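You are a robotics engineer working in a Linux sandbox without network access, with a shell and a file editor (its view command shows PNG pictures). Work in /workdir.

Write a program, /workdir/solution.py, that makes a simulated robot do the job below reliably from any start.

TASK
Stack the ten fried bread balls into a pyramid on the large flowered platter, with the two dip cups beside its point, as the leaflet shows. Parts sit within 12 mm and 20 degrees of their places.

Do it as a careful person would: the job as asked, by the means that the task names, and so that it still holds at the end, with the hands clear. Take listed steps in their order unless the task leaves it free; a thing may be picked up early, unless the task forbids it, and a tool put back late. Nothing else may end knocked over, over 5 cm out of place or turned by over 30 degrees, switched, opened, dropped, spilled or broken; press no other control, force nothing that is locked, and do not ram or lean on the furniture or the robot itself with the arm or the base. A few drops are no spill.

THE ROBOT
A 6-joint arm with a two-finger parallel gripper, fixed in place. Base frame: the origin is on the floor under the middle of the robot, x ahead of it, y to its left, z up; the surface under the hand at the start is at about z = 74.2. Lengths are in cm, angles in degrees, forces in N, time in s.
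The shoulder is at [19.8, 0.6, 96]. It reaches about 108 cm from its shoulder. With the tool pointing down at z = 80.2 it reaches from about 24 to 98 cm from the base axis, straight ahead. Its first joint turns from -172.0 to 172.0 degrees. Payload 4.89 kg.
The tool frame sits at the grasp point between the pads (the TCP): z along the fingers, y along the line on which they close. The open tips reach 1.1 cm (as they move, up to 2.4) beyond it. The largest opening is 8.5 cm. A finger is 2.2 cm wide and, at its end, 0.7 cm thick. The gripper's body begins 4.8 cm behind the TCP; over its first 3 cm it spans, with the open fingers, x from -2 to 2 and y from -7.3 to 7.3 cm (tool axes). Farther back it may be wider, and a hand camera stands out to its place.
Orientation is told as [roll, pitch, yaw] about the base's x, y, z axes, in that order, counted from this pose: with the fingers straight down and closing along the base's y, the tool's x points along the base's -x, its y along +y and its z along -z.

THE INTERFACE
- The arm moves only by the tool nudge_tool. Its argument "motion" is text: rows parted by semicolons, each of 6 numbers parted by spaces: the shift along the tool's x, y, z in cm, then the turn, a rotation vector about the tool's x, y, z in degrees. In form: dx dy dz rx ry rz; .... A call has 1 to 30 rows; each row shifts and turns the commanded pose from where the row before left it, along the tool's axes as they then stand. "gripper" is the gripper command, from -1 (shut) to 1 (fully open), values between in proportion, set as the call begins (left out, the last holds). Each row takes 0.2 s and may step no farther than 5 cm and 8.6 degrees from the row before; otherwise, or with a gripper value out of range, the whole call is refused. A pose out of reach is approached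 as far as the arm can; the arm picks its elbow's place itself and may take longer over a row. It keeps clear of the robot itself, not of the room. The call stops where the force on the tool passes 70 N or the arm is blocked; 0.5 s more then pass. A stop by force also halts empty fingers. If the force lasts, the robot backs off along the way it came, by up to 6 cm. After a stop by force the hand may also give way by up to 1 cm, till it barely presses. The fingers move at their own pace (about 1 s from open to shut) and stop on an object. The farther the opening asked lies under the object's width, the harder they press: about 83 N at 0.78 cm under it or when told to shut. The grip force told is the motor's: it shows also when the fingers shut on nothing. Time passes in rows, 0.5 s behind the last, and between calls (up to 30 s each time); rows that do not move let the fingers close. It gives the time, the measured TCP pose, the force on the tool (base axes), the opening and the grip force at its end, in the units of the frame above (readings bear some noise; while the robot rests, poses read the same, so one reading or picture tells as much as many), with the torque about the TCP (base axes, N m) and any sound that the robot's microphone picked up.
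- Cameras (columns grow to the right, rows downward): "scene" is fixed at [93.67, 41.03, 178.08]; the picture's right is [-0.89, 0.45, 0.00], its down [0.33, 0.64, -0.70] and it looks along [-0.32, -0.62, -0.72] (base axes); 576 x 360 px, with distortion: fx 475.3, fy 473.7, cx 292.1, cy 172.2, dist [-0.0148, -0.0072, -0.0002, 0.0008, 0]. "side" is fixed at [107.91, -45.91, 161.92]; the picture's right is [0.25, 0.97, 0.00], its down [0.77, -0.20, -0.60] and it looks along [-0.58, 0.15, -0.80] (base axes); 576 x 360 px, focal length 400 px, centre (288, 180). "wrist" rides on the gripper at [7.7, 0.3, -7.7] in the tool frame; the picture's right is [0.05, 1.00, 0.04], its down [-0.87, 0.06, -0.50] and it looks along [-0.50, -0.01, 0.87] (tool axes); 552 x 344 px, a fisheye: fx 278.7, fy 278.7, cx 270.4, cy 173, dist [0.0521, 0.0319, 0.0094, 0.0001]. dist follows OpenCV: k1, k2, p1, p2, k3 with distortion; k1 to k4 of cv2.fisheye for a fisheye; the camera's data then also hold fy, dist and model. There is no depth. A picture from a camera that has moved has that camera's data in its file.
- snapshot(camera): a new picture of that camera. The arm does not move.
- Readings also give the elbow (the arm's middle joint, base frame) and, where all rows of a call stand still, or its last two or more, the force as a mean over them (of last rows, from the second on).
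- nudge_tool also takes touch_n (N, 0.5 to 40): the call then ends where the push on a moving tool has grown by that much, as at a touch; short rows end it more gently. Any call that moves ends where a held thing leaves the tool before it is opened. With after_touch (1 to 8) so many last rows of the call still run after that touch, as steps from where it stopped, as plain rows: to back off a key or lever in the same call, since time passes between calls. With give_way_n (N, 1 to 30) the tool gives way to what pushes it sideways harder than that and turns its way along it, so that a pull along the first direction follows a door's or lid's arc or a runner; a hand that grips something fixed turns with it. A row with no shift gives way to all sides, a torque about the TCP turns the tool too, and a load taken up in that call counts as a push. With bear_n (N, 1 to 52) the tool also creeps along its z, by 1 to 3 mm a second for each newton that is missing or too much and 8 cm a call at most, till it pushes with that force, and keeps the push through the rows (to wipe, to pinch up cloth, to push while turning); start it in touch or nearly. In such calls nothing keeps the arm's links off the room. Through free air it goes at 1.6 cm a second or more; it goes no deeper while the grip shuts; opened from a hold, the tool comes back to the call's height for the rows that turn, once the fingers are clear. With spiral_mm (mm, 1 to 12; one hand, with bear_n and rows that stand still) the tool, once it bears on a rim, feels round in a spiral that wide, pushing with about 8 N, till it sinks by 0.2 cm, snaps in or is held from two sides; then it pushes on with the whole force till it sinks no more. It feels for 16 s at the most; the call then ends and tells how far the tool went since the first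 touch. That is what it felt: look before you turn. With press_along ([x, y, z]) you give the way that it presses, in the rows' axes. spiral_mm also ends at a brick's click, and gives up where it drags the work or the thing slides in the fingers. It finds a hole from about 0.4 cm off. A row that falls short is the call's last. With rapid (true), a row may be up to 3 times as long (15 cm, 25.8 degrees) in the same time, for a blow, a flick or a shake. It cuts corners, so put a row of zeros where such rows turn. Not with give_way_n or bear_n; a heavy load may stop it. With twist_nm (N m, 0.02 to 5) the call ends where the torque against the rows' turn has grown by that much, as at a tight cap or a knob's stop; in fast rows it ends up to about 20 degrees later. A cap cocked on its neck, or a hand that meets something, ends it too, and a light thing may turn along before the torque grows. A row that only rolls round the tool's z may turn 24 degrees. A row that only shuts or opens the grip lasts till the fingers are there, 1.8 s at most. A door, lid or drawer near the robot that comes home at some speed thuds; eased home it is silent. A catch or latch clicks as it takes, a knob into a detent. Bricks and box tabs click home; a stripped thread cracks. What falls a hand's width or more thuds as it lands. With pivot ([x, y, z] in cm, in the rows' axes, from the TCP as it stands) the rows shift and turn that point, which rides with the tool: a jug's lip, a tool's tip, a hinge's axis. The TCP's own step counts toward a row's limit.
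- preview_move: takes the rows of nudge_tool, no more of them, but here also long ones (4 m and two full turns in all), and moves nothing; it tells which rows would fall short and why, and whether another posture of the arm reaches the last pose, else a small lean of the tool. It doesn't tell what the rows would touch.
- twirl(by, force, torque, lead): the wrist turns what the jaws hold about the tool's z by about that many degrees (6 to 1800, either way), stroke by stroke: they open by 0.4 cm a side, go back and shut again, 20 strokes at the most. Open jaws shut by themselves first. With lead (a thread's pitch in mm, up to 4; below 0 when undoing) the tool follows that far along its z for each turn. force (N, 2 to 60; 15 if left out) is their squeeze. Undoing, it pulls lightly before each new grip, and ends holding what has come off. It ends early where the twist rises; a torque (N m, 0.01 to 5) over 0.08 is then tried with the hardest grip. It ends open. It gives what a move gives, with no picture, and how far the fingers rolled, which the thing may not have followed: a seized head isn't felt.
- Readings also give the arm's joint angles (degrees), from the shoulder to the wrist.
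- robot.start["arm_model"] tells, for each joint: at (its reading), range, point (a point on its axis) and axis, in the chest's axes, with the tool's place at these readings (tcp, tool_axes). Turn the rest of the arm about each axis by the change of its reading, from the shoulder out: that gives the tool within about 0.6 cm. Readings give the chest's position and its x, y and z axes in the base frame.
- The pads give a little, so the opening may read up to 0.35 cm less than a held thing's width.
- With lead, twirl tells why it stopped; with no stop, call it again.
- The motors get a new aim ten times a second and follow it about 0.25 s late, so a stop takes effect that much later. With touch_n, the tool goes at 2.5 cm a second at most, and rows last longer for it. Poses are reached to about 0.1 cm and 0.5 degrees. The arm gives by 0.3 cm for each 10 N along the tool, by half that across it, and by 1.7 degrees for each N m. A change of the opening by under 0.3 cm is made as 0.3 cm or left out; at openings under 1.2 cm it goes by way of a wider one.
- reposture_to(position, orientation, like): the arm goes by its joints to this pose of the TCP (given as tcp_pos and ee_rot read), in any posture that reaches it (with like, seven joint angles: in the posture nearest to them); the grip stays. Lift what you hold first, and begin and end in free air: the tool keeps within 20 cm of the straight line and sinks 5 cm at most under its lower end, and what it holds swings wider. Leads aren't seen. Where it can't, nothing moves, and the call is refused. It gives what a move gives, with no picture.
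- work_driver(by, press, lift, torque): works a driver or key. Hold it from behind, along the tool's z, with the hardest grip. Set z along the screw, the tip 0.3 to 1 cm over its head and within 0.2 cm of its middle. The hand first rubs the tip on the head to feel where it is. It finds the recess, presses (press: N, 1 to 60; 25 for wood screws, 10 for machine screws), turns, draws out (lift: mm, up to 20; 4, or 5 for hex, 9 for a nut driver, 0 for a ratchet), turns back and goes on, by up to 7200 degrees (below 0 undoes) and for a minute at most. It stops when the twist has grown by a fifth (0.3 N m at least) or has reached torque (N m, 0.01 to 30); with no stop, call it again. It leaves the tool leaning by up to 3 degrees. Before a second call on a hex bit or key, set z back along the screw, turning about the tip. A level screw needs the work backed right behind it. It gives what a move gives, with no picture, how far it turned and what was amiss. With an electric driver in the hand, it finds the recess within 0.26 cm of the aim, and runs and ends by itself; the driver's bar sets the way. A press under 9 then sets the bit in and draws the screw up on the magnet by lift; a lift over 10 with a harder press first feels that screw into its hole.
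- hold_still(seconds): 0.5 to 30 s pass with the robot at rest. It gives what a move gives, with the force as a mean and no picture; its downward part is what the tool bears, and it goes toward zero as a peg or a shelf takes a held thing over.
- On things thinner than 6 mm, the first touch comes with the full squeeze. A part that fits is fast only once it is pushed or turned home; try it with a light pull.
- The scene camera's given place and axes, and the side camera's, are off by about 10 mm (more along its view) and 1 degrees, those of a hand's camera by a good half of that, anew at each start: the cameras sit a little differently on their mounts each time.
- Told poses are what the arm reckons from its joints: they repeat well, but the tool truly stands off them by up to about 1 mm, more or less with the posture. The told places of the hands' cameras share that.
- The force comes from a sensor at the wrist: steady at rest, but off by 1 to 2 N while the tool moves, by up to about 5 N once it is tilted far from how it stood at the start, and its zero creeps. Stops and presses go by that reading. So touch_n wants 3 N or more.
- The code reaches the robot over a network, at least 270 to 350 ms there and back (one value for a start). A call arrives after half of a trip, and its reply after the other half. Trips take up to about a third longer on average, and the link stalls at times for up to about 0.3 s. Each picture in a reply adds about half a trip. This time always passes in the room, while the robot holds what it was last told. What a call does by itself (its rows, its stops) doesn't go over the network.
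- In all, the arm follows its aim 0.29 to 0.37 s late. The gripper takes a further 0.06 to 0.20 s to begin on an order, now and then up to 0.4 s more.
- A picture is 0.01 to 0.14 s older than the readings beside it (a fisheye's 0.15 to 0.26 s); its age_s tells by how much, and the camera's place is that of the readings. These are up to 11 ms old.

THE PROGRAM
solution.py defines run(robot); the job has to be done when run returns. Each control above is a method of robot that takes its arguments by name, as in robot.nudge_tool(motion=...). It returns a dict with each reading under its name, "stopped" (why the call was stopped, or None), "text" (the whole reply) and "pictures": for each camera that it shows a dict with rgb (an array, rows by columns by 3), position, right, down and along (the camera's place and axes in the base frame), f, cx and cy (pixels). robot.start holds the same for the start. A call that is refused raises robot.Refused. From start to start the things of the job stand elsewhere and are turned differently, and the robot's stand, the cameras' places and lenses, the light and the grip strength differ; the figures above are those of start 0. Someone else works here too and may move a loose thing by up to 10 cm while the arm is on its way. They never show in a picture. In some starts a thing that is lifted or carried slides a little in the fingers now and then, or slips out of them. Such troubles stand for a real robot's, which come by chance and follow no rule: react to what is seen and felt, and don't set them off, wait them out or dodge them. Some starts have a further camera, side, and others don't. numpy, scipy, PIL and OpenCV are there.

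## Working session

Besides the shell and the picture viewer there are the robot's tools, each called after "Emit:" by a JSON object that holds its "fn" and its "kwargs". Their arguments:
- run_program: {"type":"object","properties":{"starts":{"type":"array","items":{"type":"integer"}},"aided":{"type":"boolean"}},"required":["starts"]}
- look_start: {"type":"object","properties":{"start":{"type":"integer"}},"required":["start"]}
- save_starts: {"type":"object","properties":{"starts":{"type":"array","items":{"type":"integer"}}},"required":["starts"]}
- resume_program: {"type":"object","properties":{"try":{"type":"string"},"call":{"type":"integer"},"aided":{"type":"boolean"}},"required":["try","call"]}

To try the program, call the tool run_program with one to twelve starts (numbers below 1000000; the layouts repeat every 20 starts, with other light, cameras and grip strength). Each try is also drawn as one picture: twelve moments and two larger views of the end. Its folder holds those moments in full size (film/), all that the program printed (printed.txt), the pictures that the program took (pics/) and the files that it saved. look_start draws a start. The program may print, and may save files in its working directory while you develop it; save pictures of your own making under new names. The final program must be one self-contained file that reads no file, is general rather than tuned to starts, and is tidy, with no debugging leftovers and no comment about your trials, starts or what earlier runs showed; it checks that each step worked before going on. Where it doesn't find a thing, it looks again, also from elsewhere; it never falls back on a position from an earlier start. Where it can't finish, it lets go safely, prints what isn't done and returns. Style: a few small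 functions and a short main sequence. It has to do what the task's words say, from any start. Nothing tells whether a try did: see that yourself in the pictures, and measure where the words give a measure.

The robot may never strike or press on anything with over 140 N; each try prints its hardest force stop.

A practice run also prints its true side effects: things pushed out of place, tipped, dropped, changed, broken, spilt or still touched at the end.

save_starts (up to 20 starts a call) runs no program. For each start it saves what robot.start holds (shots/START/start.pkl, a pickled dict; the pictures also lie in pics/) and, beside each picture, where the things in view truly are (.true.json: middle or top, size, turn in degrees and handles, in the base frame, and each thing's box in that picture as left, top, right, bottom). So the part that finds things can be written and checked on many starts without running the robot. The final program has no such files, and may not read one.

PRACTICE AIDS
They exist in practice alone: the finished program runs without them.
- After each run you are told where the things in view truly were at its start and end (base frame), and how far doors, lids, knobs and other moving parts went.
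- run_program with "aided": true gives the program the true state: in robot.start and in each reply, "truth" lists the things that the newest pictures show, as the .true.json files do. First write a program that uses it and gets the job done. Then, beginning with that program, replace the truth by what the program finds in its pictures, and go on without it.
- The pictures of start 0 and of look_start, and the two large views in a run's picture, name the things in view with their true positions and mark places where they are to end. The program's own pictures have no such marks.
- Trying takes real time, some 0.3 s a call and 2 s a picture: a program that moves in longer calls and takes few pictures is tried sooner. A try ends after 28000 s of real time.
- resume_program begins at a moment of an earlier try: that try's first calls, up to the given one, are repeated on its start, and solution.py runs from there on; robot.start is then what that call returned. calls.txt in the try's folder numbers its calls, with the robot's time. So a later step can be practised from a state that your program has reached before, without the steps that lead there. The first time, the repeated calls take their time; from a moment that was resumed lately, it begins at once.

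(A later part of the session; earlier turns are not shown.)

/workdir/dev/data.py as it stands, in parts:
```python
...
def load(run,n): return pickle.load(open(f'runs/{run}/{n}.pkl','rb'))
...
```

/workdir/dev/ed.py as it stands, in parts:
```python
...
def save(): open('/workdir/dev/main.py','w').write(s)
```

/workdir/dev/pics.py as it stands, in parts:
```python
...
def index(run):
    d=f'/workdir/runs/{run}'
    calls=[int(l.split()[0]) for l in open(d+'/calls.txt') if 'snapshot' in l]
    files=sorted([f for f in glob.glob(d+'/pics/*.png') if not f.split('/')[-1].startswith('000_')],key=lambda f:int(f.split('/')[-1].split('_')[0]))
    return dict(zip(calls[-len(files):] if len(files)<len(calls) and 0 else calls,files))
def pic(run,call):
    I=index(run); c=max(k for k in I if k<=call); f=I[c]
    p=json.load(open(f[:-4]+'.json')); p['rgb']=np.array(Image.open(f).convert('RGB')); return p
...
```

View /workdir/runs/070_start144/film.png

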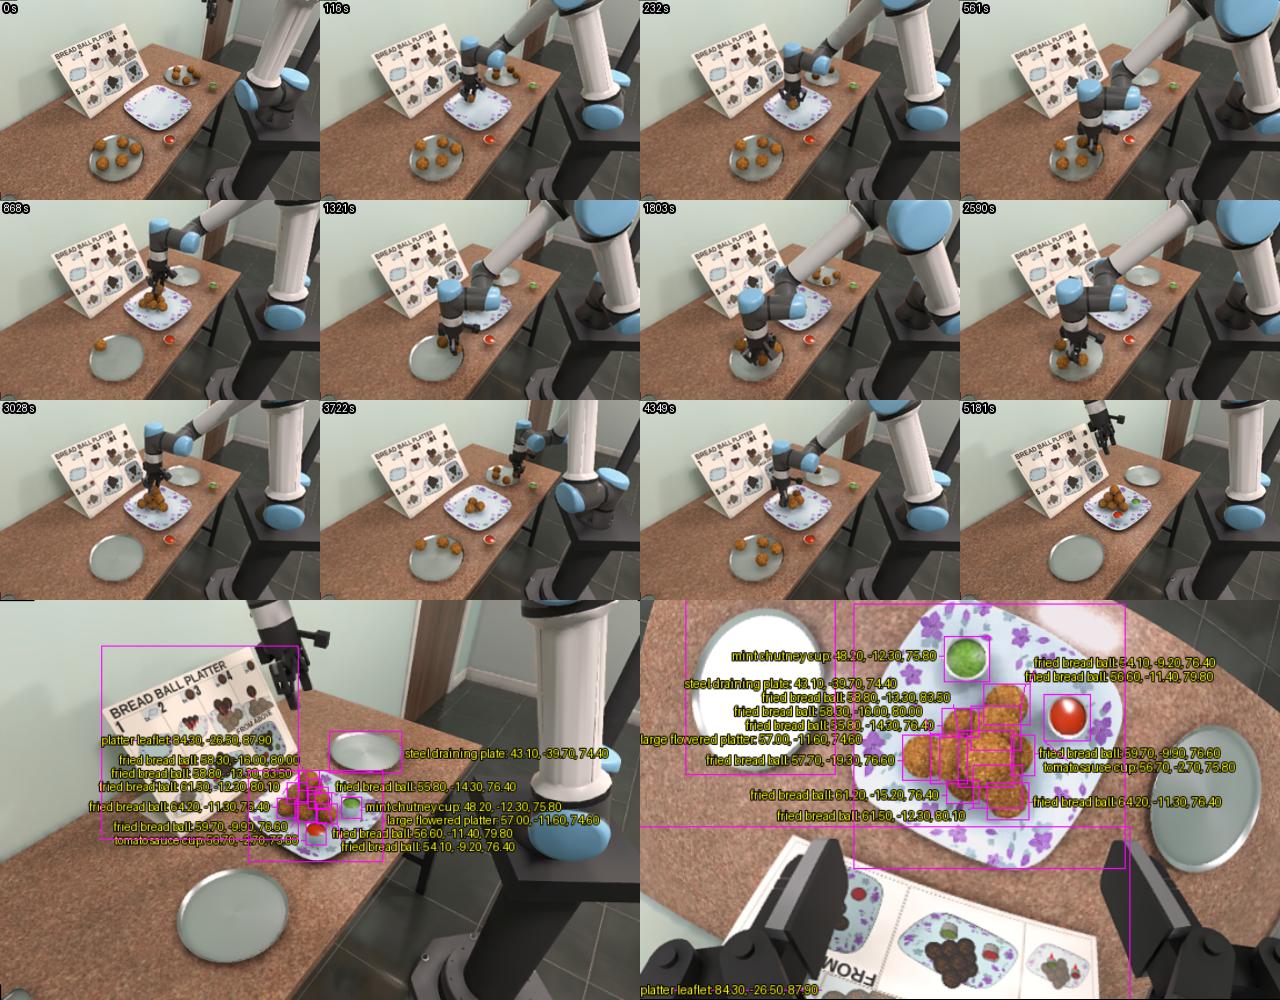

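```bash
cd /workdir/dev && cat seq.py pics.py; sed -n 330,540p main.py
```

```text
import sys
L=[l.split() for l in open(f'/workdir/runs/{sys.argv[1]}/calls.txt') if l[0].isdigit()]
t0=0; out=''
for l in L:
    n,t,k=int(l[0]),float(l[1]),l[3]
    if k=='snapshot': out+=f'\n{n} S'
    else: out+=' %s%.1f%s'%(k[0],t-t0,'*' if len(l)>4 else '')
    t0=t
print('\n'.join(l for l in out.split('\n') if ' h' in l and (len(sys.argv)>2 or l.rstrip().split()[-1][0]=='h')))
import json,glob,numpy as np,cv2
from PIL import Image
def index(run):
    d=f'/workdir/runs/{run}'
    calls=[int(l.split()[0]) for l in open(d+'/calls.txt') if 'snapshot' in l]
    files=sorted([f for f in glob.glob(d+'/pics/*.png') if not f.split('/')[-1].startswith('000_')],key=lambda f:int(f.split('/')[-1].split('_')[0]))
    return dict(zip(calls[-len(files):] if len(files)<len(calls) and 0 else calls,files))
def pic(run,call):
    I=index(run); c=max(k for k in I if k<=call); f=I[c]
    p=json.load(open(f[:-4]+'.json')); p['rgb']=np.array(Image.open(f).convert('RGB')); return p
def sheet(items,cols=3,out='/workdir/dev/z.jpg'):
    ims=[]
    for run,c in items:
        im=cv2.resize(pic(run,c)['rgb'],(552,344)); cv2.putText(im,f'{run[4:]} {c}',(4,16),0,.55,(255,255,0),2); ims.append(im)
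    while len(ims)%cols: ims.append(ims[0]*0)
    Image.fromarray(np.vstack([np.hstack(ims[i:i+cols]) for i in range(0,len(ims),cols)])).save(out,quality=85)
    """Colours are judged against that of the balls, as the camera's cast is not known."""
    (red, yellow), (ball_red, ball_yellow) = hue, ball_hue
    if kind == "ball":
        return (np.abs(red - ball_red) < 0.18) & (yellow > 0.5 * ball_yellow)
    if kind == "red cup":
        return red > ball_red + 0.2
    return (red < ball_red - 0.3) & (yellow - red / 2 > 0.3)


def relief(left, right, centre, ball_hue):
    """Points on ball-coloured surfaces above the level of `centre`, from a level stereo pair."""
    along, cell = unit((right.origin - left.origin) * [1, 1, 0]), 0.07
    ground = grid(np.arange(-17, 17, cell), np.arange(-21, 17, cell))
    ground = centre + ground @ np.array([np.cross(UP, along), along, UP])
    pair = [contrast(view.sample("grey", ground, 0), 0.7, 6) for view in (left, right)]
    pair = [np.clip(128 + 250 * grain, 0, 255).astype(np.uint8) for grain in pair]
    matcher = cv2.StereoSGBM_create(-4, 64, 5, P1=200, P2=1600, disp12MaxDiff=1, uniquenessRatio=10,
                                    preFilterCap=63, mode=cv2.STEREO_SGBM_MODE_HH)
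    shift = np.maximum(matcher.compute(*pair) / 16 * cell, 0)
    hue = [cv2.blur(left.sample(name, ground, 0), (5, 5)) for name in HUE]
    crust = cv2.erode(has_colour("ball", hue, ball_hue).astype(np.uint8), np.ones((5, 5)))
    rise = shift / (shift + norm(right.origin - left.origin))
    return (ground + rise[..., None] * (left.origin - ground))[(shift > 0) & (crust > 0)]


def spheres(points, radius):
    """The centres of the spheres of this radius that show well in a relief."""
    points = points[np.unique(np.round(points / 0.2), axis=0, return_index=True)[1]]
    random, centres = np.random.default_rng(0), []
    while len(points) > 50:
        patches = points[cKDTree(points).query(random.choice(points, 200), 40)[1]]
        middles = patches.mean(1)
        normals = np.linalg.svd(patches - middles[:, None], full_matrices=False)[2][:, 2]
        guesses = middles - radius * normals * np.sign(normals[:, 2:])
        votes = (np.abs(norm(points - guesses[:, None], axis=2) - radius) < 0.2).sum(1)
        if votes.max() < 60:
            break
        centre = guesses[votes.argmax()]
        for _ in range(2):
            skin = points[np.abs(norm(points - centre, axis=1) - radius) < 0.3]
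            centre = least_squares(lambda c: norm(skin - c, axis=1) - radius, centre,
                                   loss="cauchy", f_scale=0.07).x
        above = norm(points - centre, axis=1) - radius
        if (np.abs(above) < 0.15).sum() > 35 * radius ** 2:
            centres.append(centre)
        points = points[above > 0.3]
    return centres


def has_slid(before, after, centre):
    """Whether the crust of the ball held at `centre` has shifted between two wrist pictures."""
    at = tuple(after.pixels(centre))
    old, new = [cv2.getRectSubPix(contrast(view.tints["grey"], 1, 5), (side, side), at)
                for view, side in ((before, 51), (after, 91))]
    score, corner = best_match(new, old)
    return score < 0.3 or norm(np.subtract(corner, 20)) > 4


# ---------------------------------------------------------------- the hand

FULL_OPENING, STILL = 8.5, np.zeros(6)
SIGHT = np.array([-0.26, 0.0, 0.966])  # a line of sight past the fingers, in the tool frame
HAND_OUTLINE = np.array([[x * sx, y * sy, z] for sx in (1, -1) for sy in (1, -1) for x, y, z in (
    (1.1, 3.0, 1.9), (1.1, 3.7, 1.9), (0, 3.7, 1.9), (0, 4.6, -0.5), (0, 6, -2.5), (2, 7.3, -4.8))])
Load = namedtuple("Load", "kind origin offset grasp")


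class Hand:
    def __init__(self, robot):
        self.robot, self.reading, self.load = robot, robot.start, None
        camera = robot.start["pictures"]["wrist"]["position"]
        self.camera = attitude(self.pose).inv().apply(camera - self.pose[:3])
        self.bounces = {0.28: [False], 0.225: [False]}  # of the jaws, for each size of order

    @property
    def pose(self):
        return np.r_[self.reading["tcp_pos"], self.reading["ee_rot"]].astype(float)

    @property
    def opening(self):
        return self.reading["grip_width"]

    def send(self, rows, **options):
        """Run these rows; tell why the robot stopped short, if it did."""
        for first in range(0, len(rows), 30):
            motion = "; ".join(" ".join(f"{v:.4f}" for v in row) for row in rows[first:first + 30])
            self.reading = self.robot.nudge_tool(motion=motion, **options)
            if self.reading["stopped"]:
                break
        return self.reading["stopped"]

    def move(self, *waypoints, step=4.0, rest=2, **options):
        """Go through these poses in straight lines."""
        corners = [within_range(pose) for pose in (self.pose, *waypoints)]
        path = corners[:1]
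        for a, b in zip(corners, corners[1:]):
            count = int(max(norm((b - a)[:3]) / step, norm((b - a)[3:]) / 6.5)) + 1
            path += list(np.linspace(a, b, count + 1)[1:])
        rows = [np.r_[attitude(a).inv().apply((b - a)[:3]),
                      (attitude(a).inv() * attitude(b)).as_rotvec(degrees=True)]
                for a, b in zip(path, path[1:])]
        if self.send(rows + [STILL] * rest, **options):
            raise Setback(self.reading["stopped"])

    def travel(self, goal, clear_z):
        """Go up to `clear_z`, across and down. Tall things stand at the back, so cross in front."""
        near, far = sorted((self.pose, goal), key=reach)
        corner = np.r_[(SHOULDER + polar(bearing(far), reach(near)))[:2], far[2:]]
        self.move(*[not_below(clear_z, pose) for pose in (self.pose, corner, goal)], goal)

    def mean_force(self, seconds):
        self.reading = self.robot.hold_still(seconds=seconds)
        return np.array(self.reading.get("mean force", self.reading["wrist_force"]))

    def touch_down(self, z, hollow):
        """Sink by millimetres to about this height, until the load is borne.

        A firm seat pushes back hard. Balls give way, with a force that ebbs at rest; its slant
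        leads down into the hollow between them, where the load is borne from all sides.
        """
        upward, slants, step = [self.mean_force(0.5)[2]], [], -0.1 * UP
        for _ in range(24):
            self.send([np.r_[attitude(self.pose).inv().apply(step), 0, 0, 0], STILL])
            force, height, step = self.mean_force(1.5), self.pose[2] - z, -0.1 * UP
            if height < -0.6 or force[2] - min(upward[-2:]) > 1.3 + 2 * max(height, 0):
                return
            upward.append(force[2])
            ebb = force - self.mean_force(5) if height < 0.35 else np.zeros(3)
            if ebb[2] > 0.09:
                slants.append(ebb[:2] / ebb[2])
                falls = (slants @ SPOKES.T).min(0)
                if not hollow or falls.max() < 0.2:
                    return
                step = np.r_[0.12 * SPOKES[falls.argmax()], 0]

    def open_to(self, opening):
        return self.send([STILL] * 2, gripper=float(np.clip(2 * opening / FULL_OPENING - 1, -1, 1)))

    def stroke(self, orders):
        """Ask for these changes of the opening until one is made; too small a one is left out."""
        before = self.opening
        for order in orders:
            if self.open_to(before + order) or abs(self.opening - before) > 0.08:
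                return

    def tighten(self):
        """Close by the shortest stroke. A longer one strikes hard, and so do jaws that bounce."""
        smoothest = min(self.bounces, key=lambda order: np.mean(self.bounces[order]))
        self.stroke([-smoothest - more for more in (0, 0.015, 0.03, 0.06, 0.15)])
        self.bounces[smoothest].append(bool(self.reading["stopped"]))

    def grip_force(self):
        forces = []
        for _ in range(3):
            self.reading = self.robot.hold_still(seconds=0.5)
            forces.append(self.reading["grip_force"])
        return np.median(forces)

    def grip_gently(self, width):
        """Close on a soft thing stroke by stroke, until it is held, far short of a dent."""
        self.open_to(width + 0.42)
        self.tighten()
        for enough in (2.1, 1.3, 1.0):
            self.tighten()
            if self.grip_force() > enough:
                return True
        return False

    def grip_firmly(self, width):
        for squeeze in (-0.15, 0.2, 0.5):
            self.open_to(width - squeeze)
        return self.grip_force() > 8

    def holds(self):
        if self.load and self.grip_force() < 0.4:
            self.load = None
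        return self.load is not None

    def let_go(self, width):
        """Ease the fingers off a thing of this width, and open them fully only above it."""
        self.load = None
        for _ in range(7):
            if self.opening > width + 0.4:
                self.move(self.pose + 5 * LIFT, step=1.5, rest=1)
                return self.open_to(FULL_OPENING)
            self.stroke((0.235, 0.3, 0.4, 0.6))
        raise Setback("the jaws do not open")


# ---------------------------------------------------------------- what is where

class Scene:
    """What has been seen, and the ways of looking for it."""

    def __init__(self, hand):
        self.hand, self.mount, self.calibrated = hand, np.zeros(6), False
        self.level = ROUGH_COUNTER_Z + 2.6  # of the middle of a ball on a plate, until measured
        self.size = 4.4  # of a ball or cup, likewise
        self.platter = self.ball_hue = None
        self.loose, self.served = {kind: [] for kind in SHAPES}, {kind: [] for kind in SHAPES}
        self.filled, self.plate_spots, self.setbacks = set(), [], 0

    @property
    def floor(self):
        return self.level - self.size / 2

    @property
    def sway(self):
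        """After setbacks in a row, things are viewed and grasped from other sides."""
        return (0, 0, 1, -1)[self.setbacks % 4]
```

```bash
cd /workdir/dev
python3 - <<'E'
from pics import *
run='070_start144'
L=[l.split() for l in open(f'/workdir/runs/{run}/calls.txt') if l[0].isdigit()]
k=[(int(l[0]),float(l[1]),l[3]) for l in L]
# inspection = snapshot, nudge, snapshot
ins=[]
I=index(run)
for i in range(len(k)-2):
    if k[i][2]=='snapshot' and k[i+2][2]=='snapshot':
        a=json.load(open(I[k[i][0]][:-4]+'.json')); b=json.load(open(I[k[i+2][0]][:-4]+'.json'))
        if abs(np.linalg.norm(np.subtract(a['position'],b['position']))-5)<.4: ins.append(k[i])
print(len(ins))
ims=[]
for c,t,_ in ins:
    im=pic(run,c)['rgb'][20:300,130:450]; im=cv2.resize(im,(192,168)); cv2.putText(im,f'{c} {t:.0f}s',(2,12),0,.42,(0,0,0),1); ims.append(im)
cols=9
while len(ims)%cols: ims.append(ims[0]*0)
Image.fromarray(np.vstack([np.hstack(ims[i:i+cols]) for i in range(0,len(ims),cols)])).save('z.jpg',quality=88)
E
```

```text
51
```

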